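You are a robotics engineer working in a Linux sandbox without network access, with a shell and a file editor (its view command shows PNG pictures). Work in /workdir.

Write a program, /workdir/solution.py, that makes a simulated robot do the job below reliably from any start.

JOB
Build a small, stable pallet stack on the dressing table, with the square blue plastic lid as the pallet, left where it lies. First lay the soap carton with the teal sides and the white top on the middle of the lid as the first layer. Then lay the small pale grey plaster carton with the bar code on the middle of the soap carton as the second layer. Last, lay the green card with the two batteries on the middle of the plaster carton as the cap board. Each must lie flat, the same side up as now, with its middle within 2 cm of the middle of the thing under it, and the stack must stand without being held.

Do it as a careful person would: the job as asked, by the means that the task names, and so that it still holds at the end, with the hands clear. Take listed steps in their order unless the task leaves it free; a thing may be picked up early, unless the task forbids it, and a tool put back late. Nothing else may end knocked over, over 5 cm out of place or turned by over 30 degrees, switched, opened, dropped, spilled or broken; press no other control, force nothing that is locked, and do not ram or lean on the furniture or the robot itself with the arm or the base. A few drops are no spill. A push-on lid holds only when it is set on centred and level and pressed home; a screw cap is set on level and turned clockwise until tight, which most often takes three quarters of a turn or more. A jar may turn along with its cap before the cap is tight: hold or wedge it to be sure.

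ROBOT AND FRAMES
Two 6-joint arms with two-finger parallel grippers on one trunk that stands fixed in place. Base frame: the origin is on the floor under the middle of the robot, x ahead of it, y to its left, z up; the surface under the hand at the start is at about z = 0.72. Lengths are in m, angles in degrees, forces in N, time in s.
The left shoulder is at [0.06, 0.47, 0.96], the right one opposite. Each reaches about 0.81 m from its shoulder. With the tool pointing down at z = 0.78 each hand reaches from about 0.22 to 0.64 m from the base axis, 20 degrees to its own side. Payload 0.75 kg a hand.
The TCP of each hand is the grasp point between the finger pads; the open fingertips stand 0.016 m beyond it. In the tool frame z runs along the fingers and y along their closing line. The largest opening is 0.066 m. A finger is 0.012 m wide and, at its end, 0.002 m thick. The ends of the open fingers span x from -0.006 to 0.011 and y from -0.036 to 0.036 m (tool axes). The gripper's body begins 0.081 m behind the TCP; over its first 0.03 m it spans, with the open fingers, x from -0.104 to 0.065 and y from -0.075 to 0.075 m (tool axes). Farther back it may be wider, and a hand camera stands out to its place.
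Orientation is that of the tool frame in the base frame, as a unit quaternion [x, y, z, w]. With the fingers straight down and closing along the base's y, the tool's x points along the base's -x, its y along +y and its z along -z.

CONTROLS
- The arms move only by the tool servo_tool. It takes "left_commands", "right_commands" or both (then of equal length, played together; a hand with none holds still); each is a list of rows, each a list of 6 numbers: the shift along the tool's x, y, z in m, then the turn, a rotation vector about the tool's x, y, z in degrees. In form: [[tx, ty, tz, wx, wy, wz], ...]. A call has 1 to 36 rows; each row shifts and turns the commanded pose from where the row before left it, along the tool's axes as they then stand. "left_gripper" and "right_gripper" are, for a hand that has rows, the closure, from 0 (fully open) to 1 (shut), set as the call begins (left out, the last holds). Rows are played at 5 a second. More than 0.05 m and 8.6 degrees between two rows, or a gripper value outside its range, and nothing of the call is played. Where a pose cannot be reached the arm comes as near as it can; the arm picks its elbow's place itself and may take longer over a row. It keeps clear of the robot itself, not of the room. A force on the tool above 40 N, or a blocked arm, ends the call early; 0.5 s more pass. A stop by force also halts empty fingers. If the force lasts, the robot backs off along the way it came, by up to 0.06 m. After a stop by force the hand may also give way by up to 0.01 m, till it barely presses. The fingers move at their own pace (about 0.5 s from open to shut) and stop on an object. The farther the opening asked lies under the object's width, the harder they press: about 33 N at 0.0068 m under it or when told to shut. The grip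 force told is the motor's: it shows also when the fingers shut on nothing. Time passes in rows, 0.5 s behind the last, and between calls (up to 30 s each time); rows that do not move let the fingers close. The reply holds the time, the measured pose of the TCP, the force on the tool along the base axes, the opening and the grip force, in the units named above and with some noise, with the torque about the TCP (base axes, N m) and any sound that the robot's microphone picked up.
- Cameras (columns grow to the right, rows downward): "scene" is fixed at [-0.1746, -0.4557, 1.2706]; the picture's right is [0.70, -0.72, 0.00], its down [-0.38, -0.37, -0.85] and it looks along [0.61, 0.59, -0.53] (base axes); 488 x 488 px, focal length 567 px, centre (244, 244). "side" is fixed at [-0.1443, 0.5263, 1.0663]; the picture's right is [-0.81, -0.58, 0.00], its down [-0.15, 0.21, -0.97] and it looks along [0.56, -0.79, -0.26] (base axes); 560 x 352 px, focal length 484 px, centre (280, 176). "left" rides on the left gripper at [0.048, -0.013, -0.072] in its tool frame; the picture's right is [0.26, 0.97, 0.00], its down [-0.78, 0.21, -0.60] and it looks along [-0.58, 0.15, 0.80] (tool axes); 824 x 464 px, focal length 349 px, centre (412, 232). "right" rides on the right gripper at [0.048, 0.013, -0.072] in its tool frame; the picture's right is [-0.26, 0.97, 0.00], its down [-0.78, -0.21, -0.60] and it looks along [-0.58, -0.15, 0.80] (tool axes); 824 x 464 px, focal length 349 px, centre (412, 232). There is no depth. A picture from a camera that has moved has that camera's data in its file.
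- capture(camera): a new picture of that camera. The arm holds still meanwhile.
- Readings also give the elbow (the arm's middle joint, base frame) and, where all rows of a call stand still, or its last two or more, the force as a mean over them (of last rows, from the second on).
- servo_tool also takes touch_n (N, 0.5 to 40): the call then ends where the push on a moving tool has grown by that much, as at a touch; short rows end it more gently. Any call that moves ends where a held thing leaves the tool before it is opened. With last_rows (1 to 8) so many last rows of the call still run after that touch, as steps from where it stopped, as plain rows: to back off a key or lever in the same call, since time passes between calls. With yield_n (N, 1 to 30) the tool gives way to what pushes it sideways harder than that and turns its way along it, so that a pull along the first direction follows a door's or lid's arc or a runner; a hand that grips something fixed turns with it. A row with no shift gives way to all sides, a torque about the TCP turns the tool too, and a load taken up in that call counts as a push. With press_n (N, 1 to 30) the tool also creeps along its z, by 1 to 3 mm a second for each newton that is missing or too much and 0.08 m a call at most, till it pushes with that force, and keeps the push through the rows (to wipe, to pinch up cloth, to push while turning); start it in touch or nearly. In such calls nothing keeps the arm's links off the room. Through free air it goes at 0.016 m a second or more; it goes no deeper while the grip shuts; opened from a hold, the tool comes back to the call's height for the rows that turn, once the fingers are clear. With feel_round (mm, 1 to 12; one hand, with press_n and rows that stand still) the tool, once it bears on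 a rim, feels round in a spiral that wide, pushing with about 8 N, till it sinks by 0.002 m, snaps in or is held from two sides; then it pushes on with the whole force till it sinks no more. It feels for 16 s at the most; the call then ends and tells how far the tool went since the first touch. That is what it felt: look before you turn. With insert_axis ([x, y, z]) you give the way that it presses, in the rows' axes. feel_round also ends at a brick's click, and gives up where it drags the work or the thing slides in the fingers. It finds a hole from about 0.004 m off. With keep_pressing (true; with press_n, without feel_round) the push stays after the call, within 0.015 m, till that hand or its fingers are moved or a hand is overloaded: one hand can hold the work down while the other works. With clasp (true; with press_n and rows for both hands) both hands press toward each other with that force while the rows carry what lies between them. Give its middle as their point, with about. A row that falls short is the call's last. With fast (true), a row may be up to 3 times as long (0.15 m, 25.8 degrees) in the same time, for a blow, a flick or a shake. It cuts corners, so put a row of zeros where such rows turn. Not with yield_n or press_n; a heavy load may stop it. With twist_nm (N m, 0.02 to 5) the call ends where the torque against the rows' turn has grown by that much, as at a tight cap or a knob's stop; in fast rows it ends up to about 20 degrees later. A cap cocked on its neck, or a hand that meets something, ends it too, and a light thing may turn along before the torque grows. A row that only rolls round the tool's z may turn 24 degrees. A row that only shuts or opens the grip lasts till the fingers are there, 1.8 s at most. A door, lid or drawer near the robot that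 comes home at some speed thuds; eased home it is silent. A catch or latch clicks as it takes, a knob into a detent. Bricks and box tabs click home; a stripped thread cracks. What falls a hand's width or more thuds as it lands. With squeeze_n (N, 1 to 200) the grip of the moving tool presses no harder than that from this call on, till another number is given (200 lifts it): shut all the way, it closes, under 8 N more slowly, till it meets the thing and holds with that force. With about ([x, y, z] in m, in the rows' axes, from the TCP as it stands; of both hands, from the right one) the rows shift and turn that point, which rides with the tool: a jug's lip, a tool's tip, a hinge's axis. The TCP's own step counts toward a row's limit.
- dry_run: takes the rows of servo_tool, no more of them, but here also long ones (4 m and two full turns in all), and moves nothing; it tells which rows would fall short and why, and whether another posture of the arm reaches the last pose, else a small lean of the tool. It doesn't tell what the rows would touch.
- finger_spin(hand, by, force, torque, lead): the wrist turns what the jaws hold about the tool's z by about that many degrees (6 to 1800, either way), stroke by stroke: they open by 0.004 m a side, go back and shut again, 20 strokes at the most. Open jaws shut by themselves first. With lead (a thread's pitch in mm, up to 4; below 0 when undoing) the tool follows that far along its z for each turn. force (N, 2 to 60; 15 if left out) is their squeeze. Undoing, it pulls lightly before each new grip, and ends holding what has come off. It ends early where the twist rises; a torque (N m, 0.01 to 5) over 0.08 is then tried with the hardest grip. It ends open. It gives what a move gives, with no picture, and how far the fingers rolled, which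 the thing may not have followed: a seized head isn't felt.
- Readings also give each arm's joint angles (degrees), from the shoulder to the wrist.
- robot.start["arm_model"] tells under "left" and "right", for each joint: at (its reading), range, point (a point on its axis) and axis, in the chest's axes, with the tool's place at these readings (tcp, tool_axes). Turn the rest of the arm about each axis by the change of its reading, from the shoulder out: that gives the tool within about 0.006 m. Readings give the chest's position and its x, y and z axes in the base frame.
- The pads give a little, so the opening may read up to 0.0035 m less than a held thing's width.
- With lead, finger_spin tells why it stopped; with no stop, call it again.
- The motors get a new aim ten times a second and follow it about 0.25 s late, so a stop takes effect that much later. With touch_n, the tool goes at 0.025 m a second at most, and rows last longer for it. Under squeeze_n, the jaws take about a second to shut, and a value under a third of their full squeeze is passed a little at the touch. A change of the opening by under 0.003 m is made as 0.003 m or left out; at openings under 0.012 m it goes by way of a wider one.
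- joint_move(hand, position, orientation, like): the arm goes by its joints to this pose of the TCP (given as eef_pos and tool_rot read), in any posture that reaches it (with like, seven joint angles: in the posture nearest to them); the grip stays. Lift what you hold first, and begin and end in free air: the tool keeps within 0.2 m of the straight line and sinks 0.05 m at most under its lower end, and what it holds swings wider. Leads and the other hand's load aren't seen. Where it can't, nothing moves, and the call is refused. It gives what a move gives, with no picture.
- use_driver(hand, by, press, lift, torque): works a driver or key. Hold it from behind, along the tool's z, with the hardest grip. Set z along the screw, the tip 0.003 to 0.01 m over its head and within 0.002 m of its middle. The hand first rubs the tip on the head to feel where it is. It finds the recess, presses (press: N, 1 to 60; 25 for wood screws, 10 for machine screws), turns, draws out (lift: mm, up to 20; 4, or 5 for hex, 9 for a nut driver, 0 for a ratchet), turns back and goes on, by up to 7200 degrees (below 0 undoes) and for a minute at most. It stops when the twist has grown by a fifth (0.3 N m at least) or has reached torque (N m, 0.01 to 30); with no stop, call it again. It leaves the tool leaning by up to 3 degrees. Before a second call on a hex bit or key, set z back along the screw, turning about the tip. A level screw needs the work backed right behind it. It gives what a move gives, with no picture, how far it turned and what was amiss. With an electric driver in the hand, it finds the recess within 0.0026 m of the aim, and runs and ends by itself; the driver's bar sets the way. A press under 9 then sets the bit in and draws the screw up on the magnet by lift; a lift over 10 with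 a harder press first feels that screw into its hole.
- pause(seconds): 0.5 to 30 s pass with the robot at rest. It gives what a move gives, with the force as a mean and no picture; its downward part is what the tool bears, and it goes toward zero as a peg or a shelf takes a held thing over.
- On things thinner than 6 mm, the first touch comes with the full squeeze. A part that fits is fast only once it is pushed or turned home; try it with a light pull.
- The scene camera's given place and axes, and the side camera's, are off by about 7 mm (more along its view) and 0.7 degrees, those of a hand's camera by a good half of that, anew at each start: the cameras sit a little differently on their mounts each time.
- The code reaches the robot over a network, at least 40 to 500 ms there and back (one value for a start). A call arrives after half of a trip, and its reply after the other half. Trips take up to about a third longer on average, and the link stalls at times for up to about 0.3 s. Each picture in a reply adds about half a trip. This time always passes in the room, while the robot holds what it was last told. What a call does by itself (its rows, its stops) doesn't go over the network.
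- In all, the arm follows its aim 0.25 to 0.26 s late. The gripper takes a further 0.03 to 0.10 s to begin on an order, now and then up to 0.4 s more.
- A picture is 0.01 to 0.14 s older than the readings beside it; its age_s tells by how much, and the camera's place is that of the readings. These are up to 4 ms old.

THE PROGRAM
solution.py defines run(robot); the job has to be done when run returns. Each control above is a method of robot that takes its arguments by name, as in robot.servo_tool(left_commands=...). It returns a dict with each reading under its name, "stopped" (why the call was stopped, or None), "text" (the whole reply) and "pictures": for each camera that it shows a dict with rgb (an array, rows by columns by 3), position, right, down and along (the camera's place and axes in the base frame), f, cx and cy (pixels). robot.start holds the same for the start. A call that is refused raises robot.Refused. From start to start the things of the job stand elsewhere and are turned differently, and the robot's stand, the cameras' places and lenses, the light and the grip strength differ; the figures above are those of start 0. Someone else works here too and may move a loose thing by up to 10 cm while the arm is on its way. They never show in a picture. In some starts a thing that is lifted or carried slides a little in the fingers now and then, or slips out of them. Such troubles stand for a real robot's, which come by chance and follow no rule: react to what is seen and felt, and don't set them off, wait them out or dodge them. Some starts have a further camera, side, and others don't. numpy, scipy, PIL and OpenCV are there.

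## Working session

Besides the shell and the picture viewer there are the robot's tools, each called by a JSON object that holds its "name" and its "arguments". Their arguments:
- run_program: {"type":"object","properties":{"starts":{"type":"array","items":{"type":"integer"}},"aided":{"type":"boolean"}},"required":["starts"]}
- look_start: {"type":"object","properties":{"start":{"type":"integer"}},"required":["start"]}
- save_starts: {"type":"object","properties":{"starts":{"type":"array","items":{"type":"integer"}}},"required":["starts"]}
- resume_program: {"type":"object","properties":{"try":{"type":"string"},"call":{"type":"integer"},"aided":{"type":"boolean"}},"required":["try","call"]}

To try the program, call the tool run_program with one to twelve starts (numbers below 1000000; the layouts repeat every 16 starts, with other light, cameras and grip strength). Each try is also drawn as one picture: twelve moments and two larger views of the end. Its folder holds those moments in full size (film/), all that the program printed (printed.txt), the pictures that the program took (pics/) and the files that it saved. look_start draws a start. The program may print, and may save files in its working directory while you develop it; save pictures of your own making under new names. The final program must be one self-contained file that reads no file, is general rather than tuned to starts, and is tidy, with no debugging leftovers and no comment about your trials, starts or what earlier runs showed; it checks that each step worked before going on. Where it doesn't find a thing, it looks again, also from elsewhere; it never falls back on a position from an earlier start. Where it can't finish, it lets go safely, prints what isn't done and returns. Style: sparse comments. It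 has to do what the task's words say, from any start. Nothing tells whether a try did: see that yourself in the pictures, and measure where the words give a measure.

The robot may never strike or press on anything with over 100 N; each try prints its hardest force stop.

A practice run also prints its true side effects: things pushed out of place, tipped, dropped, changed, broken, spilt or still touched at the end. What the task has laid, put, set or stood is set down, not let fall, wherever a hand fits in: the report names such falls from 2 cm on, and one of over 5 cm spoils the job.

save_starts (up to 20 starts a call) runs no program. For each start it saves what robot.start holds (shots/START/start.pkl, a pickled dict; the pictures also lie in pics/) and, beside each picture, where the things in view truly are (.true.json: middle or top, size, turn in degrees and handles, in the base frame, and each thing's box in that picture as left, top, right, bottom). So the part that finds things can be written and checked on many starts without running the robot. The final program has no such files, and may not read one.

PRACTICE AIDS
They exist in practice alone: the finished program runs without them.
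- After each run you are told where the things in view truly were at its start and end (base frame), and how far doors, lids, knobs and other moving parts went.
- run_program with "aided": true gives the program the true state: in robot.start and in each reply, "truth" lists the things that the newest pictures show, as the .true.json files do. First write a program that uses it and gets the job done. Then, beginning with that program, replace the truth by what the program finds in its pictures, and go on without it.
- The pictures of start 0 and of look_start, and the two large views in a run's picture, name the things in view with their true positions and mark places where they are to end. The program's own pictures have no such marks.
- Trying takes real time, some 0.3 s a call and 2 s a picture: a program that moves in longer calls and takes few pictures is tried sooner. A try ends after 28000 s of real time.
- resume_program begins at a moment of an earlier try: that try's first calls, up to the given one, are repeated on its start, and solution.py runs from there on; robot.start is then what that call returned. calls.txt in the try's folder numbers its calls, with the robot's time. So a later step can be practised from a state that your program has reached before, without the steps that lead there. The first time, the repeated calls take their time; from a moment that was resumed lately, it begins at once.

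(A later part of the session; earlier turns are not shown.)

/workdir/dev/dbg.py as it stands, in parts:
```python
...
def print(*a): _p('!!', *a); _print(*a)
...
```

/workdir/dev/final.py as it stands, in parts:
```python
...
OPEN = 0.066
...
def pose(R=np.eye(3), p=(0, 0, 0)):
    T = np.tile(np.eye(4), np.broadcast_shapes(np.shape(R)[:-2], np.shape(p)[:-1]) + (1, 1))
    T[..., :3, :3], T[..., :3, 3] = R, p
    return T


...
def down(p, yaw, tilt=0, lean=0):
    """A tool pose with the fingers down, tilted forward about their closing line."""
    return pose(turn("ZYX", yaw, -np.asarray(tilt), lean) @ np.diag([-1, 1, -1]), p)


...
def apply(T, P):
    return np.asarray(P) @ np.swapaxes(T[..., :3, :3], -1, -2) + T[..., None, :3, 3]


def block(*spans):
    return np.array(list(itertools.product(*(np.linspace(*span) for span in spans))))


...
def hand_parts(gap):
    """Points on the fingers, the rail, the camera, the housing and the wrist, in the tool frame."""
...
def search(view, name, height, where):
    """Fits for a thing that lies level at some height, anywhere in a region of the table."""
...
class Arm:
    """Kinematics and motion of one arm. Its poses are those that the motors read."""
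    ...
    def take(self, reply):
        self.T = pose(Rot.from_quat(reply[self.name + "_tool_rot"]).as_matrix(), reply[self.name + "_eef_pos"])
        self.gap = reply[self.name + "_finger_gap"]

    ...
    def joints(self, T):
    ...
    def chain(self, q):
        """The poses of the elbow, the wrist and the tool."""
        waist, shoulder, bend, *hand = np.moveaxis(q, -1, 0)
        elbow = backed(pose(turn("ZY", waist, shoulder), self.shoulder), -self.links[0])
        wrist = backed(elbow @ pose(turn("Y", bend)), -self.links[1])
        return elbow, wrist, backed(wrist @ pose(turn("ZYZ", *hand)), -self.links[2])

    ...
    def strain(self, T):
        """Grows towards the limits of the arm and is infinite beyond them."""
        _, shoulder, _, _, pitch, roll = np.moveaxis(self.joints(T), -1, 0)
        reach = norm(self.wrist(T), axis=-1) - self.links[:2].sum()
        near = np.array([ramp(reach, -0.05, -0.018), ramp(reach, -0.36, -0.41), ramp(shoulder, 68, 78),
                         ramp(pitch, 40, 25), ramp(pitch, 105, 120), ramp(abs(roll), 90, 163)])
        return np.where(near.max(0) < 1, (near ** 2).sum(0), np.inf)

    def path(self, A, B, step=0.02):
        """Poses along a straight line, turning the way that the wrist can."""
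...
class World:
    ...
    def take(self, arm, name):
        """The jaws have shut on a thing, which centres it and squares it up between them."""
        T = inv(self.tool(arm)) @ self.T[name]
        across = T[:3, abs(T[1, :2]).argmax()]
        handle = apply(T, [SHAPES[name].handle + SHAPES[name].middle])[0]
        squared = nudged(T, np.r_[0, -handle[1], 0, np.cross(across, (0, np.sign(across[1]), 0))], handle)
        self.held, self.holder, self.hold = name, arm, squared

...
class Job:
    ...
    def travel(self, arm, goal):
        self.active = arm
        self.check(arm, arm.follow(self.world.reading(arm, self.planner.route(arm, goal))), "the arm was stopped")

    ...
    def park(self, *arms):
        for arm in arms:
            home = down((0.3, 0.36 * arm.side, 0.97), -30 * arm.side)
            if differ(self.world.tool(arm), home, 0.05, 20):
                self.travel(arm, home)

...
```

```bash
cd /workdir; for s in 6 7 8; do echo == $s; grep -B7 -A7 '!! Set' runs/007_start$s/notes.txt | cut -c1-170; done; grep -h -E 'PICK|PLACE' runs/007_start[3678]/notes.txt
```

```text
== 6
PICK soap -> lid left [180.   0.   0.] cost 0.0 0.7s
          2 mv pick4.park.trav    n15 err [-1.   0.6  3.7] F15 gap 66.0
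          4 mv pick5.trav         n21 err [-0.3 -0.5  1.1] F16 gap 66.0
  5 pick8          le |+1.06/1.0 |+1.05/1.0   3  0 -0 |+1.02/1.0   2 -1 -1 |+0.92/1.0  -1  1 -1
          6 mv pick10.sett        n5 err [-0.7 -0.3 -0.1] F16 gap 66.0
  7 pick11         le |+1.02/0.8 |x0.07/0.6  68-46 -0 |+1.01/0.7   2 -2 -1 |-  -1  1 -1
     find soap left False 
!! Setback: the soap is not where it was.
          8 mv reco               n5 err [ 2.9 -1.6  5.8] F9 gap 66.0
  9 reco           le |+1.07/1.0 |x0.07/0.6  68-46 -0 |+1.02/0.8   2 -2 -1 |+0.95/1.0  -1  1 -1
     find soap left False 
 10 loca           sc |+1.00/0.5 |-  68-46 -0 |+0.93/0.5   2 -2 -1 |+0.99/1.0  -1  1 -1
     find soap scene False 
 11 loca           si |+0.88/0.8 |x0.13/1.0  67-46 -1 |+1.03/0.9   2 -2 -1 |+0.85/1.0  -1  1 -1
     find soap side True [358. 212. 720.]
== 7
        142 mv pick13.sett        n1 err [ 0.  -0.9 -0.6] F15 gap 48.1
143 pick14         ri |- |-  -1  0 -0 |-  -0  1 -1 |+1.26/0.9  -1  0 -1
        145 mv pick21             n3 err [ 0.1 -0.2 -4.5] F13 gap 35.5
146 put_3          ri |- |-  -1  0 -0 |-  -0  1 -1 |H+1.29/0.7  -1  1 -1 hold [-17.3   3.   11.4] -0
PLACE plaster 180 
   STOP put_12.trav stopped in row 18 (right hand): the held thing left the tool; the commanded pose is now the measured one
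        147 mv put_12.trav        n15 err [112.5 -66.3   3. ] F4 gap 15.2
!! Setback: the card slipped out.
        148 mv reco               n5 err [ 0.2 -0.8  2.5] F8 gap 0.9
        150 mv reco               n1 err [0.  0.  0.2] F9 gap 65.9
151 reco           ri |+0.98/0.6 |+0.88/0.5  -0  0 -0 |+1.04/0.9  -0  0 -1 |+1.32/0.9  -1 -1 -0
PICK card -> plaster right [180. -29.  -7.] cost 2.8 0.3s
        153 mv pick5.trav         n10 err [ 0.4 -0.3 -2.2] F4 gap 65.9
155 pick8          ri |+1.01/0.4 |-0.37/0.3  -1  0 -0 |+0.79/0.5  -1 -0 -1 |+1.05/1.0  -1 -0  0
        156 mv pick10.sett        n6 err [-3.  -1.2 -5.1] F22 gap 47.9
== 8
PICK plaster -> soap left [180. -10.   0.] cost 0.6 0.5s
         61 mv pick4.park.trav    n17 err [1.2 0.6 3.9] F13 gap 65.6
         63 mv pick5.trav         n21 err [-1.  -1.5  1.8] F25 gap 65.6
 64 pick8          le |+0.98/0.3 |+0.93/0.4  -0  0 -0 |+1.05/1.0   1 -1 -1 |-  -0  0 -1
         65 mv pick10.sett        n6 err [ 0.5  0.3 -0.8] F30 gap 65.6
 66 pick11         le |+1.00/0.2 |+0.85/0.3  -1  0 -0 |x0.04/0.9  35-66 -1 |-  -1  0 -1
     find plaster left False 
!! Setback: the plaster is not where it was.
         67 mv reco               n5 err [ -0.7  -0.4 -11.2] F30 gap 65.6
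 68 reco           le |+1.05/0.2 |+0.97/0.3  -1 -0 -0 |x0.09/1.0  35-66 -1 |-  -1 -0 -1
     find plaster left False 
 69 loca           sc |+1.06/0.6 |+0.97/1.0  -0 -1 -1 |x0.05/0.6  35-66 -1 |+1.08/1.0  -1 -0 -1
     find plaster scene False 
 70 loca           si |+0.98/0.4 |+1.00/0.7  -0 -1 -1 |-1.02/1.0  35-66 -1 |-0.60/0.5  -1 -0 -1
     find plaster side True [438.  94. 720.]
PICK soap -> lid left [180.   0.   0.] cost 0.0 0.8s
PLACE lid None (array([320.,  16., 720.]), np.float64(89.99999999999999))
PICK soap -> lid right [0. 0. 0.] cost 0.0 0.3s
PICK soap -> lid right [  0. -10.   0.] cost 0.0 0.3s
PLACE lid 45 
PICK plaster -> soap left [180. -10.   0.] cost 0.3 0.7s
PLACE soap None (array([368.,  -8., 720.]), np.float64(150.0))
PICK plaster -> soap right [0. 0. 0.] cost 0.0 0.6s
PLACE soap 0 
PICK card -> plaster right [0. 0. 0.] cost 0.5 0.3s
PLACE plaster 0 
PICK soap -> lid left [180.   0.   0.] cost 0.0 0.7s
PICK soap -> lid left [180.   0.   0.] cost 0.1 0.3s
PLACE lid None (array([392.,  16., 720.]), np.float64(59.99999999999999))
PICK soap -> lid right [  0. -10.   0.] cost 0.0 0.3s
PLACE lid 315 
PICK plaster -> soap left [-90. -20.   0.] cost 0.6 0.5s
PLACE soap None (array([416.,  -8., 720.]), np.float64(59.99999999999999))
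PICK plaster -> soap right [  0. -10.   0.] cost 0.1 0.5s
PLACE soap 0 
PICK card -> plaster right [0. 0. 0.] cost 0.0 0.2s
PLACE plaster 0 
PICK soap -> lid left [180.   0.   0.] cost 0.7 0.6s
PLACE lid None (array([392., 112., 720.]), np.float64(59.99999999999999))
PICK soap -> lid right [  0. -29.   0.] cost 1.2 0.3s
PLACE lid 45 
PICK plaster -> soap left [180. -10.   0.] cost 0.0 0.5s
PLACE soap None (array([392.,  -8., 720.]), np.float64(89.99999999999999))
PICK plaster -> soap right [  0. -10.   0.] cost 0.0 0.5s
PLACE soap 0 
PICK card -> plaster right [180.   0.   0.] cost 0.9 0.3s
PLACE plaster 180 
PICK card -> plaster right [180. -29.  -7.] cost 2.8 0.3s
PLACE plaster 180 
PICK soap -> lid left [180. -10.   0.] cost 0.0 0.4s
PLACE lid None (array([392.,  -8., 720.]), np.float64(89.99999999999999))
PICK soap -> lid right [  0. -10.   0.] cost 0.0 0.3s
PLACE lid 30 
PICK plaster -> soap left [180. -10.   0.] cost 0.6 0.5s
PICK plaster -> soap left [180.   0.   0.] cost 0.0 0.5s
PLACE soap None (array([392.,  16., 720.]), np.float64(59.99999999999999))
PICK plaster -> soap right [  0. -10.   0.] cost 0.0 0.5s
PLACE soap 0 
PICK card -> plaster right [0. 0. 0.] cost 0.0 0.2s
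PLACE plaster 0 
```

```bash
cd /workdir; cat > dev/joint.py <<'E'
import pickle,sys,numpy as np
sys.path.insert(0,'dev')
from final import *
np.set_printoptions(precision=2,suppress=True,linewidth=200,floatmode='fixed',sign=' ')
class R: pass
def series(run):
    L=pickle.load(open(f'runs/{run}/log.pkl','rb'))
    r=R(); r.start=L[0][1]; A={h:Arm(r,h) for h in('left','right')}
    cmd={h:A[h].T.copy() for h in A}; out=[]
    for i,(k,kw,rep) in enumerate([e for e in L if e[0] in('servo','capture')]):
        if k!='servo': continue
        h='left' if 'left_commands' in kw else 'right'; a=A[h]
        q0=a.joints(a.T); c=[a.joints(cmd[h])]
        for row in kw[h+'_commands']:
            cmd[h]=cmd[h]@pose(Rot.from_rotvec(row[3:],degrees=True).as_matrix(),row[:3]); c.append(a.joints(cmd[h]))
        a.take(rep)
        bad=bool(rep['stopped']) or 'out of reach' in rep['text']
        if bad: cmd[h]=a.T.copy()
        out.append(dict(i=i+1,h=h,c=np.array(c),q0=q0,q=a.joints(a.T),qr=np.delete(rep[h+'_joint angles'],2),bad=bad,kw=kw,T=a.T.copy(),F=rep[h+'_force'],t=rep['time']))
    return out
if __name__=='__main__':
    for e in series(sys.argv[1]):
        if int(sys.argv[2])<=e['i']<=int(sys.argv[3]):
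            print(e['i'],e['h'][0],len(e['c'])-1,'dc',e['c'][-1]-e['c'][0],'dq',e['q']-e['q0'],'c-q',e['c'][-1]-e['q'], 'q',e['q'].round().astype(int))
E
python3 dev/joint.py 007_start3 32 52;echo; python3 dev/joint.py 007_start2 30 42; echo; python3 dev/joint.py 007_start2 82 100
```

```text
32 r 27 dc [  9.23  28.16 -36.44  -0.31   8.72 -15.42] dq [  9.25  28.14 -36.14  -0.47   8.45 -15.37] c-q [ 0.24  0.70 -0.68  0.33  0.09 -0.25] q [ 60  56  54   2  69 -28]
34 r 8 dc [ 1.37  8.71 -8.32 -0.14 -0.56  1.39] dq [ 1.36  8.78 -8.29 -0.45 -0.27  1.19] c-q [ 0.24  0.64 -0.71  0.64 -0.20 -0.04] q [ 62  64  46   1  69 -27]
35 r 1 dc [-0.00 -1.54 -0.00  0.96 -0.46 -0.00] dq [ 0.05 -0.03 -0.14  0.83 -0.43  0.08] c-q [ 0.18 -0.87 -0.57  0.77 -0.23 -0.12] q [ 62  64  46   2  68 -27]
37 r 5 dc [-0.00  5.81  0.98 -0.00 -4.35 -0.00] dq [ 0.16  4.34  0.00  0.03 -4.45  0.00] c-q [ 0.03  0.60  0.41  0.74 -0.13 -0.12] q [ 62  69  46   2  64 -27]
38 r 1 dc [-0.22  0.00  0.14 -0.00  0.00 -0.00] dq [ 0.01  0.38 -0.07  0.03  0.16  0.15] c-q [-0.20  0.22  0.62  0.71 -0.29 -0.28] q [ 62  69  46   2  64 -27]
39 r 1 dc [-0.17 -1.51  0.22  0.00 -0.00 -0.00] dq [-0.22  0.10  0.08 -0.01  0.18  0.11] c-q [-0.15 -1.39  0.76  0.72 -0.47 -0.38] q [ 62  69  46   2  64 -27]
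40 r 1 dc [ 0.00 -0.52  0.13  0.00  0.10  0.00] dq [-0.04 -0.06  0.44  0.08 -0.16 -0.25] c-q [-0.11 -1.85  0.45  0.63 -0.21 -0.14] q [ 62  69  46   2  64 -27]
41 r 10 dc [-0.29 -7.61 -2.38  0.00  9.14  0.00] dq [-0.35 -7.12 -1.60  0.17  8.88 -0.25] c-q [-0.05 -2.34 -0.33  0.46  0.05  0.11] q [ 61  62  45   2  73 -27]
43 r 18 dc [ -3.46 -13.95  26.07   6.59 -20.85  -7.49] dq [ -3.19 -14.30  25.21   6.37 -20.29  -6.87] c-q [-0.31 -1.99  0.53  0.68 -0.52 -0.50] q [ 58  48  70   9  53 -34]
45 r 11 dc [ 2.04 11.54 -9.27 -0.70 -0.66  2.11] dq [ 1.72  8.74 -7.79 -1.04 -1.38  2.15] c-q [ 0.01  0.81 -0.95  1.02  0.20 -0.55] q [ 60  56  62   8  51 -32]
47 r 4 dc [ 0.19  6.03 -3.14  0.45 -2.57 -0.36] dq [ 0.05  5.90 -2.87  0.54 -2.70 -0.34] c-q [ 0.14  0.94 -1.22  0.92  0.33 -0.56] q [ 60  62  59   8  49 -32]
48 r 1 dc [ 0.14  0.13 -0.27  0.24 -0.00 -0.00] dq [ 0.18  0.37 -0.68  0.21  0.14 -0.08] c-q [ 0.10  0.70 -0.81  0.96  0.20 -0.48] q [ 60  63  59   8  49 -32]
49 r 2 dc [ 0.00 -2.94  1.75 -0.00 -0.00  0.00] dq [ 0.02 -0.10  0.58  0.25  0.28  0.11] c-q [ 0.07 -2.13  0.36  0.71 -0.09 -0.59] q [ 60  63  59   9  49 -32]
50 r 1 dc [-0.46 -0.14 -1.34  0.08  0.14 -0.00] dq [-0.24 -0.17 -0.60  0.14  0.31 -0.42] c-q [-0.14 -2.09 -0.38  0.65 -0.27 -0.17] q [ 60  62  59   9  49 -33]
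52 r 2 dc [ 0.00  0.00  0.00  0.00  0.00  0.00] dq [-0.03 -0.23  0.15  0.01 -0.40  0.10] c-q [-0.11 -1.87 -0.53  0.64  0.13 -0.28] q [ 60  62  59   9  49 -32]

30 r 36 dc [ 26.91  39.45 -23.06  -0.48 -36.47   6.29] dq [ 26.82  38.10 -22.55  -1.69 -35.64   7.20] c-q [ 0.10  0.50 -0.23  1.08 -0.48 -0.80] q [53 34 89 -4 37  3]
31 r 19 dc [  3.97  19.60 -21.83   4.16  -5.39  -7.87] dq [  3.90  19.28 -21.66   4.34  -5.69  -8.14] c-q [ 0.16  0.81 -0.39  0.90 -0.18 -0.53] q [57 53 68  0 31 -5]
33 r 10 dc [  0.69  11.21 -16.50   0.21   5.36   1.04] dq [  0.67  11.40 -16.20   0.08   5.11   0.79] c-q [ 0.18  0.62 -0.69  1.03  0.08 -0.28] q [57 65 51  0 36 -4]
34 r 1 dc [ 0.00 -1.67 -0.29  0.27 -0.53 -0.66] dq [ 0.04  0.00 -0.83  0.53  0.05 -0.69] c-q [ 0.14 -1.05 -0.15  0.77 -0.50 -0.24] q [58 65 51  1 36 -5]
36 r 8 dc [  0.11  10.58 -10.29  -1.31   2.07   0.32] dq [  0.05   9.29 -10.58  -0.84   2.02  -0.13] c-q [ 0.19  0.23  0.14  0.29 -0.45  0.21] q [58 74 40  0 38 -5]
37 r 1 dc [ 0.00 -1.67 -0.24  0.89 -0.57  0.60] dq [-0.03  0.08 -0.32  0.41 -0.14  0.60] c-q [ 0.22 -1.52  0.22  0.77 -0.88  0.21] q [58 74 40  0 38 -4]
38 r 1 dc [-0.00 -0.47  0.61  0.00 -0.39 -0.00] dq [-0.02 -0.00 -0.05  0.11  0.01  0.07] c-q [ 0.24 -1.99  0.88  0.66 -1.28  0.14] q [58 74 40  0 38 -4]
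39 r 1 dc [ 0.02 -0.47  0.66  0.00 -0.39 -0.00] dq [ 0.04 -0.34  1.56  0.11 -1.54  0.06] c-q [ 0.22 -2.13 -0.03  0.55 -0.14  0.08] q [58 74 41  0 37 -4]
40 r 11 dc [  0.00 -15.90  17.33   0.00  -1.45   0.00] dq [  0.01 -15.65  16.41   0.24  -1.24  -0.12] c-q [ 0.21 -2.37  0.90  0.31 -0.34  0.20] q [58 58 58  1 36 -4]
42 r 9 dc [-0.65 -1.72  9.56  0.93 -4.66 -1.78] dq [-0.40 -4.46  9.66  0.18 -4.24 -1.24] c-q [-0.04  0.36  0.79  1.06 -0.76 -0.35] q [57 54 67  1 31 -6]

82 r 7 dc [ 1.37  9.07 -5.87  0.08 -3.36  1.08] dq [ 1.12  9.17 -5.59  0.11 -2.63  0.87] c-q [ 0.30  0.50 -0.20  0.56 -0.51 -0.07] q [ 55  57  66  -3  60 -37]
83 r 2 dc [ 0.25 -2.99 -0.46  0.15 -0.73  0.46] dq [ 0.27 -0.56 -0.34  0.03 -1.08  0.25] c-q [ 0.27 -1.94 -0.32  0.68 -0.17  0.13] q [ 55  56  65  -3  59 -37]
84 r 1 dc [ 0.00  2.89 -0.12 -0.00  0.06  0.00] dq [ 0.06  0.29 -0.11 -0.00 -0.18  0.07] c-q [ 0.22  0.66 -0.32  0.69  0.07  0.07] q [ 55  56  65  -3  59 -37]
85 r 1 dc [-0.44  0.16 -0.00 -0.00  0.52  0.00] dq [-0.13  0.24 -0.26 -0.08  0.26  0.23] c-q [-0.09  0.58 -0.07  0.77  0.33 -0.17] q [ 55  57  65  -3  59 -36]
87 r 3 dc [-0.00  3.53  0.26  0.08 -3.81 -0.00] dq [-0.03  3.08  0.70 -0.12 -3.78  0.35] c-q [-0.06  1.03 -0.51  0.97  0.29 -0.51] q [ 55  60  66  -3  55 -36]
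88 r 1 dc [ 0.42  0.45 -0.38  0.37  0.49  0.12] dq [-0.05  0.65 -0.47  0.60  0.66 -0.41] c-q [ 0.41  0.84 -0.42  0.74  0.13  0.02] q [ 55  60  65  -2  56 -36]
89 r 1 dc [ 0.14 -2.97  0.00 -0.37 -0.03 -0.00] dq [ 0.36  0.03 -0.40 -0.03  0.14 -0.03] c-q [ 0.18 -2.16 -0.02  0.40 -0.05  0.05] q [ 56  60  65  -2  56 -36]
90 r 1 dc [-0.50 -0.23 -0.18 -0.20 -0.34 -0.00] dq [-0.32 -0.70  0.07 -0.21 -0.39  0.12] c-q [ 0.00 -1.69 -0.28  0.41  0.01 -0.07] q [ 55  60  65  -2  55 -36]
91 r 8 dc [ 0.35 -6.36 -0.69  0.50  7.03  0.00] dq [ 0.24 -6.25 -0.44 -0.07  6.85  0.19] c-q [ 0.11 -1.80 -0.53  0.98  0.19 -0.26] q [ 56  53  64  -2  62 -36]
93 r 6 dc [-1.96 -3.10  6.23 -0.00  0.17 -1.68] dq [-1.92 -5.34  5.41  0.47  0.38 -1.82] c-q [ 0.07  0.44  0.30  0.50 -0.02 -0.12] q [ 54  48  70  -2  63 -38]
95 r 6 dc [ 1.77  8.36 -5.33 -0.30 -3.66  1.46] dq [ 1.83  8.12 -4.40 -0.50 -3.84  1.80] c-q [ 0.01  0.68 -0.64  0.70  0.15 -0.46] q [ 55  56  65  -2  59 -36]
97 r 3 dc [-0.00  3.96 -0.39  0.48 -3.31 -0.00] dq [-0.10  4.20 -0.98  0.33 -2.59 -0.25] c-q [ 0.10  0.44 -0.05  0.85 -0.57 -0.21] q [ 55  60  65  -2  56 -36]
99 r 2 dc [ 0.00  0.00  0.00  0.00  0.00  0.00] dq [-0.01  0.08 -0.08  0.15 -0.60 -0.01] c-q [ 0.11  0.36  0.03  0.70  0.03 -0.20] q [ 55  60  64  -2  56 -36]
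100 r 3 dc [-0.00 -4.47  0.41  0.00  2.31 -0.00] dq [ 0.09 -1.94  0.04 -0.17  2.17  0.13] c-q [ 0.01 -2.17  0.39  0.88  0.18 -0.33] q [ 55  59  64  -2  58 -36]
```

```bash
cd /workdir; cat > dev/t14.py <<'E'
import sys,glob,os
sys.path.insert(0,'dev')
from joint import *
runs=[os.path.basename(os.path.dirname(p)) for p in sorted(glob.glob('runs/00[67]*/log.pkl')) if 'start5' not in p]
D=[]
for n,run in enumerate(runs):
    S=series(run)
    for e in S:
        if e['bad']: break
        c=e['c']; 
        for j in range(6):
            d=np.diff(c[:,j]); k=np.nonzero(abs(d)>0.02)[0]
            way=np.sign(d[k[-1]]) if len(k) else 0
            # travel in last direction
            tr=0
            for x in d[::-1]:
                if x*way<-0.02: break
                tr+=x
            D.append((n,e['h']=='left',e['i'],j,way,tr,c[-1,j]-e['q'][j],e['q'][j]-e['q0'][j],c[0,j]-e['q0'][j],*e['q'],len(d)))
D=np.array(D); np.save('dev/D.npy',D)
for j in range(6):
    X=D[D[:,3]==j]
    s='j%d'%j
    for w in(-1,1):
        for lo,hi in((0.02,0.6),(0.6,2),(2,5),(5,200)):
            m=(X[:,4]==w)&(abs(X[:,5])>=lo)&(abs(X[:,5])<hi)
            s+=' | %5.2f %.2f (%3d)'%(X[m,6].mean(),X[m,6].std(),m.sum())
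    m=X[:,4]==0
    print(s,' still: dq %.2f %.2f'%(X[m,7].mean(),X[m,7].std()))
print()
for j in range(6):
  for w in(-1,1):
    X=D[(D[:,3]==j)&(D[:,4]==w)&(abs(D[:,5])>(4 if j==1 else 1.5))]
    r={a:[] for a in(0,0.15,0.3,0.5,1)}
    for a in r:
        for key in set(map(tuple,X[:,:2])):
            Y=X[(X[:,0]==key[0])&(X[:,1]==key[1])]; l=X[:,6].mean()
            for y in Y[:,6]: r[a].append(y-l); l+=a*(y-l)
    print(j,w,'%.2f'%X[:,6].mean(),{a:round(float(np.sqrt(np.mean(np.square(v)))),2) for a,v in r.items()})
E
python3 dev/t14.py
```

```text
j0 | -0.14 0.15 (110) | -0.06 0.11 ( 29) | -0.16 0.18 ( 48) | -0.11 0.21 ( 70) |  0.15 0.12 (121) |  0.15 0.13 ( 35) |  0.15 0.11 ( 30) |  0.12 0.21 ( 66)  still: dq -0.01 0.07
j1 | -1.78 0.44 ( 47) | -1.04 0.52 ( 68) | -1.91 0.42 (101) | -1.33 0.61 (137) |  0.62 0.30 (153) |  0.60 0.22 ( 26) |  0.57 0.33 ( 73) |  0.59 0.29 (134)  still: dq 0.04 0.12
j2 | -0.08 0.30 (100) | -0.29 0.30 ( 66) | -0.34 0.39 ( 22) | -0.33 0.36 (101) |  0.45 0.32 (106) |  0.49 0.33 ( 91) |  0.39 0.29 ( 29) |  0.35 0.25 (113)  still: dq -0.03 0.19
j3 | -0.18 0.47 (127) | -0.03 0.43 ( 64) | -0.27 0.51 ( 20) | -0.18 0.39 ( 25) |  0.15 0.44 (136) |  0.17 0.44 ( 66) |  0.09 0.53 ( 25) |  0.10 0.38 ( 19)  still: dq 0.00 0.19
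j4 | -0.39 0.29 (163) | -0.40 0.29 ( 79) | -0.35 0.32 ( 59) | -0.28 0.28 ( 69) | -0.13 0.27 ( 67) |  0.06 0.33 ( 64) |  0.16 0.32 (100) |  0.18 0.35 ( 87)  still: dq -0.03 0.26
j5 | -0.09 0.28 ( 62) | -0.16 0.30 ( 34) | -0.14 0.24 ( 44) | -0.21 0.31 ( 93) |  0.20 0.33 ( 58) |  0.16 0.36 ( 41) |  0.18 0.38 ( 28) |  0.21 0.36 ( 77)  still: dq 0.00 0.21

0 -1 -0.13 {0: 0.19, 0.15: 0.16, 0.3: 0.15, 0.5: 0.16, 1: 0.17}
0 1 0.13 {0: 0.18, 0.15: 0.18, 0.3: 0.18, 0.5: 0.18, 1: 0.21}
1 -1 -1.42 {0: 0.61, 0.15: 0.61, 0.3: 0.62, 0.5: 0.64, 1: 0.66}
1 1 0.59 {0: 0.29, 0.15: 0.27, 0.3: 0.27, 0.5: 0.28, 1: 0.3}
2 -1 -0.33 {0: 0.36, 0.15: 0.34, 0.3: 0.35, 0.5: 0.36, 1: 0.42}
2 1 0.36 {0: 0.26, 0.15: 0.26, 0.3: 0.27, 0.5: 0.28, 1: 0.34}
3 -1 -0.17 {0: 0.45, 0.15: 0.37, 0.3: 0.35, 0.5: 0.34, 1: 0.35}
3 1 0.12 {0: 0.47, 0.15: 0.43, 0.3: 0.41, 0.5: 0.42, 1: 0.46}
4 -1 -0.33 {0: 0.3, 0.15: 0.3, 0.3: 0.31, 0.5: 0.32, 1: 0.38}
4 1 0.16 {0: 0.33, 0.15: 0.32, 0.3: 0.33, 0.5: 0.34, 1: 0.38}
5 -1 -0.19 {0: 0.3, 0.15: 0.3, 0.3: 0.31, 0.5: 0.32, 1: 0.36}
5 1 0.20 {0: 0.37, 0.15: 0.35, 0.3: 0.35, 0.5: 0.35, 1: 0.37}
```

```bash
cd /workdir; cat > dev/probe_tail.py <<'E'


import pickle, re
def run(robot):
    job = Job(robot)
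    rng = np.random.default_rng(1)
    out = []
    job.park(*job.arms.values())
    for name, arm in job.arms.items():
        job.travel(arm, down((0.38, 0.1 * arm.side, 0.93), 0))
        cur = arm.chain(arm.sent)[2]
        n = 0
        while n < 170:
            y, z = rng.uniform(-0.12, 0.32) * arm.side, rng.choice([rng.uniform(0.735, 0.83), rng.uniform(0.8, 1.0)])
            yaw, tilt = rng.uniform(-180, 180), rng.choice([0, 0, 10, 20, 30, 37])
            xs = np.arange(0.36, 0.05, -0.01)
            P = down(np.c_[xs, 0 * xs + y, 0 * xs + z], yaw, tilt)
            if not np.isfinite(arm.strain(P[[0, 8, 14]])).all():
                continue
            way = arm.path(cur, P[0], 0.5)
            way = way[np.unique(np.linspace(0, len(way) - 1, 4).round().astype(int))]
            poses = np.vstack([way, P[1:]])
            rows, last = [], cur
            for T in poses:
                s = inv(last) @ T
                rows.append(np.r_[s[:3, 3], Rot.from_matrix(s[:3, :3]).as_rotvec(degrees=True)].round(6).tolist())
                last = T
            try:
                r = robot.dry_run(**{name + "_commands": rows})
            except robot.Refused as e:
                print(e); n += 1; continue
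            out.append((name, poses, len(way), r["text"]))
            if n < 2: print(list(r), r["text"][:500])
            n += 1
        job.park(arm)
    pickle.dump(out, open("probe.pkl", "wb"))
E
cat dev/final.py dev/probe_tail.py > solution.py
```

```text
(no output)
```

{"name": "run_program", "arguments": {"starts": [5], "aided": true}}

```text
start 5: the program ran to its end; ended at 191 s after 352 calls; force stops 0; side effects: none; picture: runs/008_start5/film.png
truly, at the start (base frame, m): soap box middle [0.302, 0.117, 0.737], turned -90.0 degrees; food box lid middle [0.333, -0.126, 0.724], turned -145.0 degrees; plaster box middle [0.441, 0.047, 0.729], turned 95.0 degrees; battery pack middle [0.381, -0.271, 0.728], turned 0.0 degrees; toner cap middle [0.588, -0.216, 0.844], turned -40.0 degrees; coral lip tint cap middle [0.6, -0.137, 0.804], turned -78.0 degrees; toner bottle middle [0.588, -0.216, 0.79], turned -40.0 degrees; sun cream tube middle [0.612, -0.181, 0.779], turned 105.0 degrees; coral lip tint middle [0.6, -0.137, 0.758], turned -78.0 degrees; powder brush middle [0.573, 0.033, 0.732], turned -32.0 degrees; serum cap middle [0.657, -0.143, 0.81], turned -160.0 degrees; violet perfume cap middle [0.64, -0.213, 0.788], turned -40.0 degrees; eye cream jar lid middle [0.606, -0.263, 0.762], turned -90.0 degrees; sun cream tube cap middle [0.612, -0.181, 0.733], turned 105.0 degrees; baby oil cap middle [0.674, -0.267, 0.837], turned -82.0 degrees; eye cream jar middle [0.606, -0.263, 0.745], turned -90.0 degrees
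truly, at the end (base frame, m): soap box middle [0.302, 0.117, 0.737], turned -90.0 degrees; food box lid middle [0.333, -0.126, 0.724], turned -145.0 degrees; plaster box middle [0.441, 0.047, 0.729], turned 95.0 degrees; battery pack middle [0.381, -0.271, 0.728], turned 0.0 degrees; toner cap middle [0.588, -0.216, 0.844], turned -40.0 degrees; toner bottle middle [0.588, -0.216, 0.79], turned -40.0 degrees; eye cream jar lid middle [0.606, -0.263, 0.762], turned -90.0 degrees; television power button middle [0.531, -0.58, 0.759], slid to -0.0 (shut 0.0, open 0.002); powder compact lid middle [0.614, -0.337, 0.739], turned to -0.0 degrees (shut 0.0, open 110.0); eye cream jar middle [0.606, -0.263, 0.745], turned -90.0 degrees; powder compact middle [0.614, -0.337, 0.729], turned -90.0 degrees; cotton pad box middle [0.493, -0.649, 0.775], turned -90.0 degrees; baby oil cap middle [0.674, -0.267, 0.837], turned -82.0 degrees; sun cream tube middle [0.612, -0.181, 0.779], turned 105.0 degrees; coral lip tint cap middle [0.6, -0.137, 0.804], turned -78.0 degrees; violet perfume cap middle [0.64, -0.213, 0.788], turned -40.0 degrees
truly, parts that move: powder compact lid turns from 0 (shut) to 110 (open) degrees: -0 at the start, -0 to -0 on the way, -0 at the end; top chest drawer slides from 0 (shut) to 328 (open) mm: 0 at the start, 0 to 0 on the way, 0 at the end; television power button slides from 0 (shut) to 2 (open) mm: -0 at the start, -0 to -0 on the way, -0 at the end
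['stopped', 'text', 'every row is in reach', 'truth', 'pictures'] every row is in reach
['stopped', 'text', 'every row is in reach', 'truth', 'pictures'] every row is in reach
['stopped', 'text', 'every row is in reach', 'truth', 'pictures'] every row is in reach
['stopped', 'text', 'right hand would fall short', 'truth', 'pictures'] right hand would fall short: row 20, 21, 22, 23, 24, 25, 26, 27, 28, 29, 30, 31, 32, 33, 34 (row 20: the arm would meet the robot's body; short by 0.005 m and 0.0 degrees; no clear posture reaches the last pose from here)
```

```bash
cd /workdir; cat > dev/t15.py <<'E'
import sys,pickle,re,collections
sys.path.insert(0,'dev')
from final import *
import matplotlib; matplotlib.use('Agg')
E
python3 -c "import matplotlib" ; cat > dev/t15.py <<'E'
import sys,pickle,re,collections
sys.path.insert(0,'dev')
from final import *
np.set_printoptions(precision=3,suppress=True,linewidth=200)
class R: pass
r=R(); r.start=pickle.load(open('shots/5/start.pkl','rb')); A={h:Arm(r,h) for h in('left','right')}
O=pickle.load(open('runs/008_start5/probe.pkl','rb'))
why=collections.Counter(); hits=[]; free=[]
for h,P,n,t in O:
    m=re.search(r'\(row (\d+): ([^;]*);',t)
    if not m: why['ok']+=1; free+= [(h,T) for T in P[n-1:]]; continue
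    k=int(m[1]); why[m[2]+(' early' if k<=n else '')]+=1
    if k>n:
        free+=[(h,T) for T in P[n-1:k-1]]
        if 'body' in m[2]: hits.append((h,P[k-1],P[k-2]))
print(why)
pickle.dump((hits,free),open('dev/body.pkl','wb'))
parts=hand_parts(OPEN)
for h,T,T0 in sorted(hits,key=lambda e:e[1][2,3])[::5]:
    a=A[h]; el,wr,_=a.chain(a.joints(T))
    yaw,p,_=Rot.from_matrix(T[:3,:3]@np.diag([-1,1,-1])).as_euler('ZYX',degrees=True)
    print(h[0],T[:3,3],'yaw %4.0f tilt %2.0f'%(yaw,-p),'wrist',wr[:3,3],'el',el[:3,3],'minx',np.array([apply(T,q)[:,0].min() for q in parts]))
E
python3 dev/t15.py
```

```text
Counter({"the arm would meet the robot's body": 202, 'ok': 135, 'joint 6 at its end (1 is at the shoulder)': 3})
r [ 0.22  -0.005  0.736] yaw  -24 tilt -0 wrist [ 0.22  -0.005  0.936] el [ 0.144 -0.226  1.124] minx [0.173 0.211 0.158 0.153 0.235 0.178]
r [ 0.24  -0.167  0.738] yaw  -62 tilt -0 wrist [ 0.24  -0.167  0.938] el [ 0.161 -0.301  1.194] minx [0.177 0.258 0.16  0.192 0.219 0.195]
r [ 0.25  -0.296  0.743] yaw  -85 tilt 10 wrist [ 0.247 -0.262  0.94 ] el [ 0.17  -0.347  1.217] minx [0.189 0.281 0.174 0.223 0.209 0.209]
l [ 0.24  -0.007  0.746] yaw  -97 tilt -0 wrist [ 0.24  -0.007  0.946] el [0.153 0.224 1.117] minx [0.179 0.271 0.164 0.225 0.185 0.202]
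l [0.24  0.172 0.75 ] yaw   48 tilt 10 wrist [0.217 0.147 0.947] el [0.144 0.296 1.197] minx [0.242 0.174 0.151 0.17  0.215 0.168]
r [ 0.22  -0.08   0.754] yaw  116 tilt 37 wrist [ 0.272 -0.189  0.913] el [ 0.188 -0.3    1.179] minx [0.244 0.171 0.163 0.233 0.166 0.207]
l [0.23  0.196 0.761] yaw -117 tilt -0 wrist [0.23  0.196 0.961] el [0.147 0.329 1.217] minx [0.166 0.248 0.15  0.23  0.14  0.185]
r [ 0.22  -0.039  0.766] yaw  -23 tilt -0 wrist [ 0.22  -0.039  0.966] el [ 0.14  -0.253  1.16 ] minx [0.174 0.211 0.159 0.152 0.235 0.179]
r [ 0.22  -0.058  0.768] yaw   26 tilt -0 wrist [ 0.22  -0.058  0.968] el [ 0.14  -0.264  1.171] minx [0.212 0.172 0.157 0.153 0.233 0.178]
r [ 0.23  -0.1    0.771] yaw  122 tilt 10 wrist [ 0.248 -0.129  0.968] el [ 0.154 -0.3    1.196] minx [0.25  0.172 0.157 0.24  0.143 0.195]
r [ 0.21  -0.262  0.773] yaw -163 tilt -0 wrist [ 0.21  -0.262  0.973] el [ 0.131 -0.372  1.241] minx [0.167 0.194 0.155 0.242 0.088 0.171]
l [0.21  0.029 0.777] yaw  -14 tilt -0 wrist [0.21  0.029 0.976] el [0.134 0.252 1.161] minx [0.172 0.194 0.159 0.142 0.234 0.173]
l [ 0.23  -0.028  0.78 ] yaw  -98 tilt -0 wrist [ 0.23  -0.028  0.98 ] el [0.144 0.223 1.12 ] minx [0.169 0.26  0.154 0.216 0.172 0.191]
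l [0.2   0.14  0.783] yaw    9 tilt -0 wrist [0.2   0.14  0.982] el [0.126 0.314 1.215] minx [0.18  0.167 0.155 0.133 0.228 0.165]
l [0.22  0.05  0.788] yaw  -36 tilt -0 wrist [0.22  0.05  0.988] el [0.137 0.268 1.176] minx [0.166 0.22  0.149 0.156 0.223 0.175]
l [0.21  0.053 0.79 ] yaw   20 tilt 10 wrist [0.177 0.041 0.987] el [0.116 0.263 1.178] minx [0.19  0.158 0.135 0.127 0.204 0.134]
l [0.23  0.025 0.793] yaw  -62 tilt -0 wrist [0.23  0.025 0.992] el [0.142 0.256 1.162] minx [0.167 0.249 0.15  0.182 0.209 0.185]
r [0.22  0.023 0.798] yaw  -82 tilt -0 wrist [0.22  0.023 0.998] el [ 0.138 -0.231  1.134] minx [0.159 0.25  0.144 0.192 0.183 0.181]
l [0.19  0.23  0.799] yaw -172 tilt 37 wrist [0.309 0.248 0.958] el [0.189 0.354 1.212] minx [0.171 0.181 0.197 0.258 0.147 0.227]
l [0.22  0.028 0.8  ] yaw  -42 tilt 10 wrist [0.194 0.051 0.997] el [0.123 0.273 1.186] minx [0.156 0.217 0.132 0.146 0.199 0.146]
r [ 0.21  -0.046  0.802] yaw  128 tilt 37 wrist [ 0.283 -0.141  0.961] el [ 0.174 -0.303  1.189] minx [0.228 0.168 0.163 0.238 0.154 0.208]
r [ 0.22  -0.001  0.806] yaw   71 tilt 10 wrist [ 0.209 -0.034  1.002] el [ 0.13  -0.266  1.176] minx [0.241 0.154 0.135 0.175 0.183 0.165]
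l [0.2   0.072 0.807] yaw -150 tilt 30 wrist [0.286 0.122 0.98 ] el [0.17  0.301 1.19 ] minx [0.171 0.206 0.17  0.249 0.132 0.208]
r [ 0.22  -0.272  0.81 ] yaw   91 tilt -0 wrist [ 0.22  -0.272  1.009] el [ 0.111 -0.406  1.255] minx [0.253 0.161 0.147 0.201 0.175 0.184]
r [0.22  0.088 0.811] yaw   45 tilt 20 wrist [0.171 0.04  0.998] el [ 0.114 -0.223  1.131] minx [0.214 0.149 0.119 0.138 0.179 0.122]
r [ 0.22  -0.049  0.813] yaw  -74 tilt -0 wrist [ 0.22  -0.049  1.013] el [ 0.133 -0.278  1.186] minx [0.157 0.246 0.141 0.183 0.189 0.178]
l [0.19  0.077 0.813] yaw  153 tilt 30 wrist [0.279 0.031 0.986] el [0.167 0.256 1.151] minx [0.194 0.162 0.163 0.241 0.122 0.2  ]
r [ 0.22  -0.304  0.816] yaw  -78 tilt 30 wrist [ 0.199 -0.207  0.989] el [ 0.12  -0.355  1.237] minx [0.153 0.243 0.131 0.178 0.17  0.157]
l [0.22  0.289 0.818] yaw   63 tilt 30 wrist [0.175 0.2   0.991] el [0.109 0.355 1.239] minx [0.228 0.146 0.117 0.154 0.163 0.127]
r [ 0.21  -0.028  0.819] yaw  121 tilt 30 wrist [ 0.261 -0.114  0.992] el [ 0.154 -0.304  1.199] minx [0.233 0.161 0.152 0.227 0.146 0.195]
l [0.19  0.279 0.821] yaw  -16 tilt 10 wrist [0.157 0.288 1.018] el [0.076 0.439 1.264] minx [0.142 0.166 0.119 0.106 0.188 0.115]
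r [ 0.2   -0.085  0.821] yaw  -23 tilt -0 wrist [ 0.2   -0.085  1.021] el [ 0.12  -0.304  1.21 ] minx [0.154 0.19  0.14  0.132 0.216 0.159]
r [ 0.21  -0.24   0.825] yaw   75 tilt -0 wrist [ 0.21  -0.24   1.024] el [ 0.105 -0.401  1.255] minx [0.236 0.148 0.131 0.174 0.178 0.168]
l [0.22  0.304 0.827] yaw   64 tilt 30 wrist [0.176 0.215 1.   ] el [0.105 0.371 1.246] minx [0.229 0.146 0.118 0.155 0.164 0.128]
l [0.2   0.193 0.83 ] yaw -141 tilt 20 wrist [0.253 0.236 1.018] el [0.129 0.386 1.246] minx [0.158 0.213 0.149 0.234 0.113 0.185]
r [ 0.21  -0.109  0.834] yaw   75 tilt -0 wrist [ 0.21  -0.109  1.034] el [ 0.12  -0.325  1.222] minx [0.236 0.147 0.131 0.174 0.179 0.168]
r [ 0.2   -0.225  0.837] yaw  115 tilt 30 wrist [ 0.242 -0.315  1.01 ] el [ 0.113 -0.425  1.258] minx [0.225 0.148 0.138 0.211 0.139 0.181]
r [ 0.2   -0.056  0.84 ] yaw  -83 tilt -0 wrist [ 0.2   -0.056  1.04 ] el [ 0.119 -0.294  1.203] minx [0.139 0.231 0.124 0.173 0.162 0.162]
l [0.19  0.125 0.841] yaw  -14 tilt -0 wrist [0.19  0.125 1.041] el [0.109 0.341 1.233] minx [0.152 0.174 0.139 0.122 0.214 0.152]
r [ 0.19  -0.267  0.845] yaw  -20 tilt -0 wrist [ 0.19  -0.267  1.045] el [ 0.079 -0.44   1.264] minx [0.147 0.178 0.132 0.122 0.209 0.15 ]
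r [ 0.13  -0.145  0.849] yaw  150 tilt 20 wrist [ 0.189 -0.179  1.037] el [ 0.102 -0.374  1.247] minx [0.137 0.095 0.088 0.172 0.042 0.121]Traceback (most recent call last):
  File "<string>", line 1, in <module>
    import matplotlib
ModuleNotFoundError: No module named 'matplotlib'
```

```bash
cd /workdir; cat > dev/t16.py <<'E'
import sys,pickle
sys.path.insert(0,'dev')
from final import *
np.set_printoptions(precision=3,suppress=True,linewidth=200)
hits,free=pickle.load(open('dev/body.pkl','rb'))
H=np.array([T for _,T,_ in hits]); F=np.array([T for _,T in free])
print(len(H),len(F),'max z',np.sort(H[:,2,3])[-12:], 'y range',H[:,1,3].min(),H[:,1,3].max())
pts=np.vstack(hand_parts(OPEN))
def d(T,x0,z0,P=pts):
    p=apply(T,P); return np.hypot(np.maximum(p[...,0]-x0,0),np.maximum(p[...,2]-z0,0)).min(-1)
res=[]
for x0 in np.arange(0.05,0.18,0.01):
    for z0 in np.arange(0.68,0.86,0.01):
        m=d(H,x0,z0).max(); res.append(((d(F,x0,z0)<=m).sum(),round(x0,2),round(z0,2),round(m,4)))
print(sorted(res)[:8])
for z in np.arange(0.73,0.95,0.015):
    m=(H[:,2,3]>=z)&(H[:,2,3]<z+0.015)
    if m.any(): print('%.3f'%z,m.sum(),H[m,0,3].min().round(3),H[m,0,3].max().round(3))
E
python3 dev/t16.py; python3 - <<'E'
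import json,glob
for s in range(16):
    import pickle
    t=json.load(open(glob.glob(f'/workdir/shots/{s}/pics/*scene.true.json')[0]))
    t=t if isinstance(t,list) else t.get('things',t)
    print(s,{x['name'].split()[0]:x['centre'][:2] for x in t if x['name'] in('soap box','food box lid','plaster box','battery pack','toner bottle')})
E
```

```text
202 7267 max z [0.841 0.842 0.842 0.843 0.844 0.845 0.846 0.847 0.848 0.849 0.849 0.859] y range -0.3046743811738428 0.313681910610237
[(np.int64(290), np.float64(0.14), np.float64(0.8), np.float64(0.0412)), (np.int64(299), np.float64(0.15), np.float64(0.81), np.float64(0.0296)), (np.int64(347), np.float64(0.13), np.float64(0.78), np.float64(0.0617)), (np.int64(361), np.float64(0.14), np.float64(0.79), np.float64(0.0496)), (np.int64(362), np.float64(0.13), np.float64(0.79), np.float64(0.0549)), (np.int64(363), np.float64(0.15), np.float64(0.82), np.float64(0.0244)), (np.int64(366), np.float64(0.16), np.float64(0.82), np.float64(0.0196)), (np.int64(403), np.float64(0.16), np.float64(0.83), np.float64(0.0141))]
0.730 12 0.19 0.26
0.745 17 0.18 0.27
0.760 24 0.19 0.27
0.775 23 0.18 0.27
0.790 28 0.19 0.26
0.805 43 0.18 0.23
0.820 29 0.19 0.22
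0.835 25 0.07 0.21
0.850 1 0.11 0.11
0 {'soap': [0.361, 0.122], 'food': [0.444, -0.152], 'plaster': [0.5, -0.03], 'battery': [0.321, -0.213], 'toner': [0.588, -0.166]}
1 {'soap': [0.409, 0.123], 'food': [0.387, -0.037], 'plaster': [0.537, 0.081], 'battery': [0.411, -0.294], 'toner': [0.638, -0.166]}
2 {'soap': [0.433, 0.11], 'food': [0.327, -0.167], 'plaster': [0.433, -0.019], 'battery': [0.484, -0.315], 'toner': [0.588, -0.216]}
3 {'soap': [0.308, 0.164], 'food': [0.415, -0.173], 'plaster': [0.463, 0.052], 'battery': [0.347, -0.344], 'toner': [0.588, -0.166]}
4 {'soap': [0.327, 0.247], 'food': [0.376, -0.063], 'plaster': [0.464, 0.052], 'battery': [0.446, -0.158], 'toner': [0.588, -0.116]}
5 {'soap': [0.302, 0.117], 'food': [0.333, -0.126], 'plaster': [0.441, 0.047], 'battery': [0.381, -0.271], 'toner': [0.588, -0.216]}
6 {'soap': [0.425, 0.165], 'food': [0.396, -0.133], 'plaster': [0.505, 0.06], 'battery': [0.374, -0.272], 'toner': [0.588, -0.166]}
7 {'soap': [0.398, 0.148], 'food': [0.389, -0.137], 'plaster': [0.43, 0.014], 'battery': [0.458, -0.263], 'toner': [0.588, -0.166]}
8 {'soap': [0.407, 0.146], 'food': [0.458, -0.132], 'plaster': [0.47, 0.028], 'battery': [0.388, -0.335], 'toner': [0.588, -0.166]}
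9 {'soap': [0.385, 0.179], 'food': [0.414, -0.099], 'plaster': [0.488, 0.068], 'battery': [0.408, -0.252], 'toner': [0.638, -0.116]}
10 {'soap': [0.393, 0.167], 'food': [0.378, -0.05], 'plaster': [0.547, 0.131], 'battery': [0.494, -0.205], 'toner': [0.638, -0.166]}
11 {'soap': [0.392, 0.078], 'food': [0.367, -0.076], 'plaster': [0.472, 0.07], 'battery': [0.423, -0.347], 'toner': [0.588, -0.166]}
12 {'soap': [0.39, 0.165], 'food': [0.351, 0.005], 'plaster': [0.479, 0.165], 'battery': [0.438, -0.208], 'toner': [0.588, -0.116]}
13 {'soap': [0.321, 0.136], 'food': [0.369, -0.177], 'plaster': [0.444, -0.047], 'battery': [0.33, -0.405], 'toner': [0.538, -0.216]}
14 {'soap': [0.427, 0.21], 'food': [0.41, -0.027], 'plaster': [0.438, 0.094], 'battery': [0.375, -0.377], 'toner': [0.588, -0.166]}
15 {'soap': [0.322, 0.045], 'food': [0.343, -0.088], 'plaster': [0.44, 0.108], 'battery': [0.383, -0.39], 'toner': [0.588, -0.166]}
```

```bash
cd /workdir; python3 - <<'E'
import sys,pickle
sys.path.insert(0,'dev')
from final import *
hits,free=pickle.load(open('dev/body.pkl','rb'))
H=np.array([T for _,T,_ in hits]); F=np.array([T for _,T in free])
def d(T,x0,z0,P):
    p=apply(T,P); return np.hypot(np.maximum(p[...,0]-x0,0),np.maximum(p[...,2]-z0,0)).min(-1)
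for nm,P in (('all',np.vstack(hand_parts(OPEN))),('sub',np.vstack(hand_parts(OPEN))[::7]),('few',np.vstack([block((0,0,1),(-0.04,0.04,2),(0.016,0.016,1)),block((-0.035,0.035,2),(-0.072,0.072,2),(-0.06,-0.06,1))]))):
    res=[]
    for x0 in np.arange(0.1,0.18,0.01):
        for z0 in np.arange(0.74,0.86,0.01):
            m=d(H,x0,z0,P).max(); res.append((int((d(F,x0,z0,P)<=m).sum()),round(float(x0),2),round(float(z0),2),round(float(m),4)))
    print(nm,len(P),sorted(res)[:4])
E
python3 - <<'E'
import re
def sub(f,a,b):
    p='/workdir/dev/src/'+f; s=open(p).read(); assert s.count(a)==1,(f,a,s.count(a)); open(p,'w').write(s.replace(a,b))
open('/workdir/dev/ed.py','w').write('''def sub(f,a,b):
    import glob
    p,=glob.glob('/workdir/dev/src/'+f+'*'); s=open(p).read(); assert s.count(a)==1,(f,a,s.count(a)); open(p,'w').write(s.replace(a,b))
''')
E
```

```text
all 156 [(290, 0.14, 0.8, 0.0412), (299, 0.15, 0.81, 0.0296), (347, 0.13, 0.78, 0.0617), (361, 0.14, 0.79, 0.0496)]
sub 23 [(609, 0.11, 0.75, 0.1052), (614, 0.13, 0.76, 0.0882), (639, 0.1, 0.74, 0.119), (641, 0.14, 0.77, 0.0764)]
few 6 [(753, 0.16, 0.8, 0.047), (779, 0.17, 0.81, 0.0363), (832, 0.15, 0.78, 0.0673), (856, 0.15, 0.79, 0.0609)]
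```

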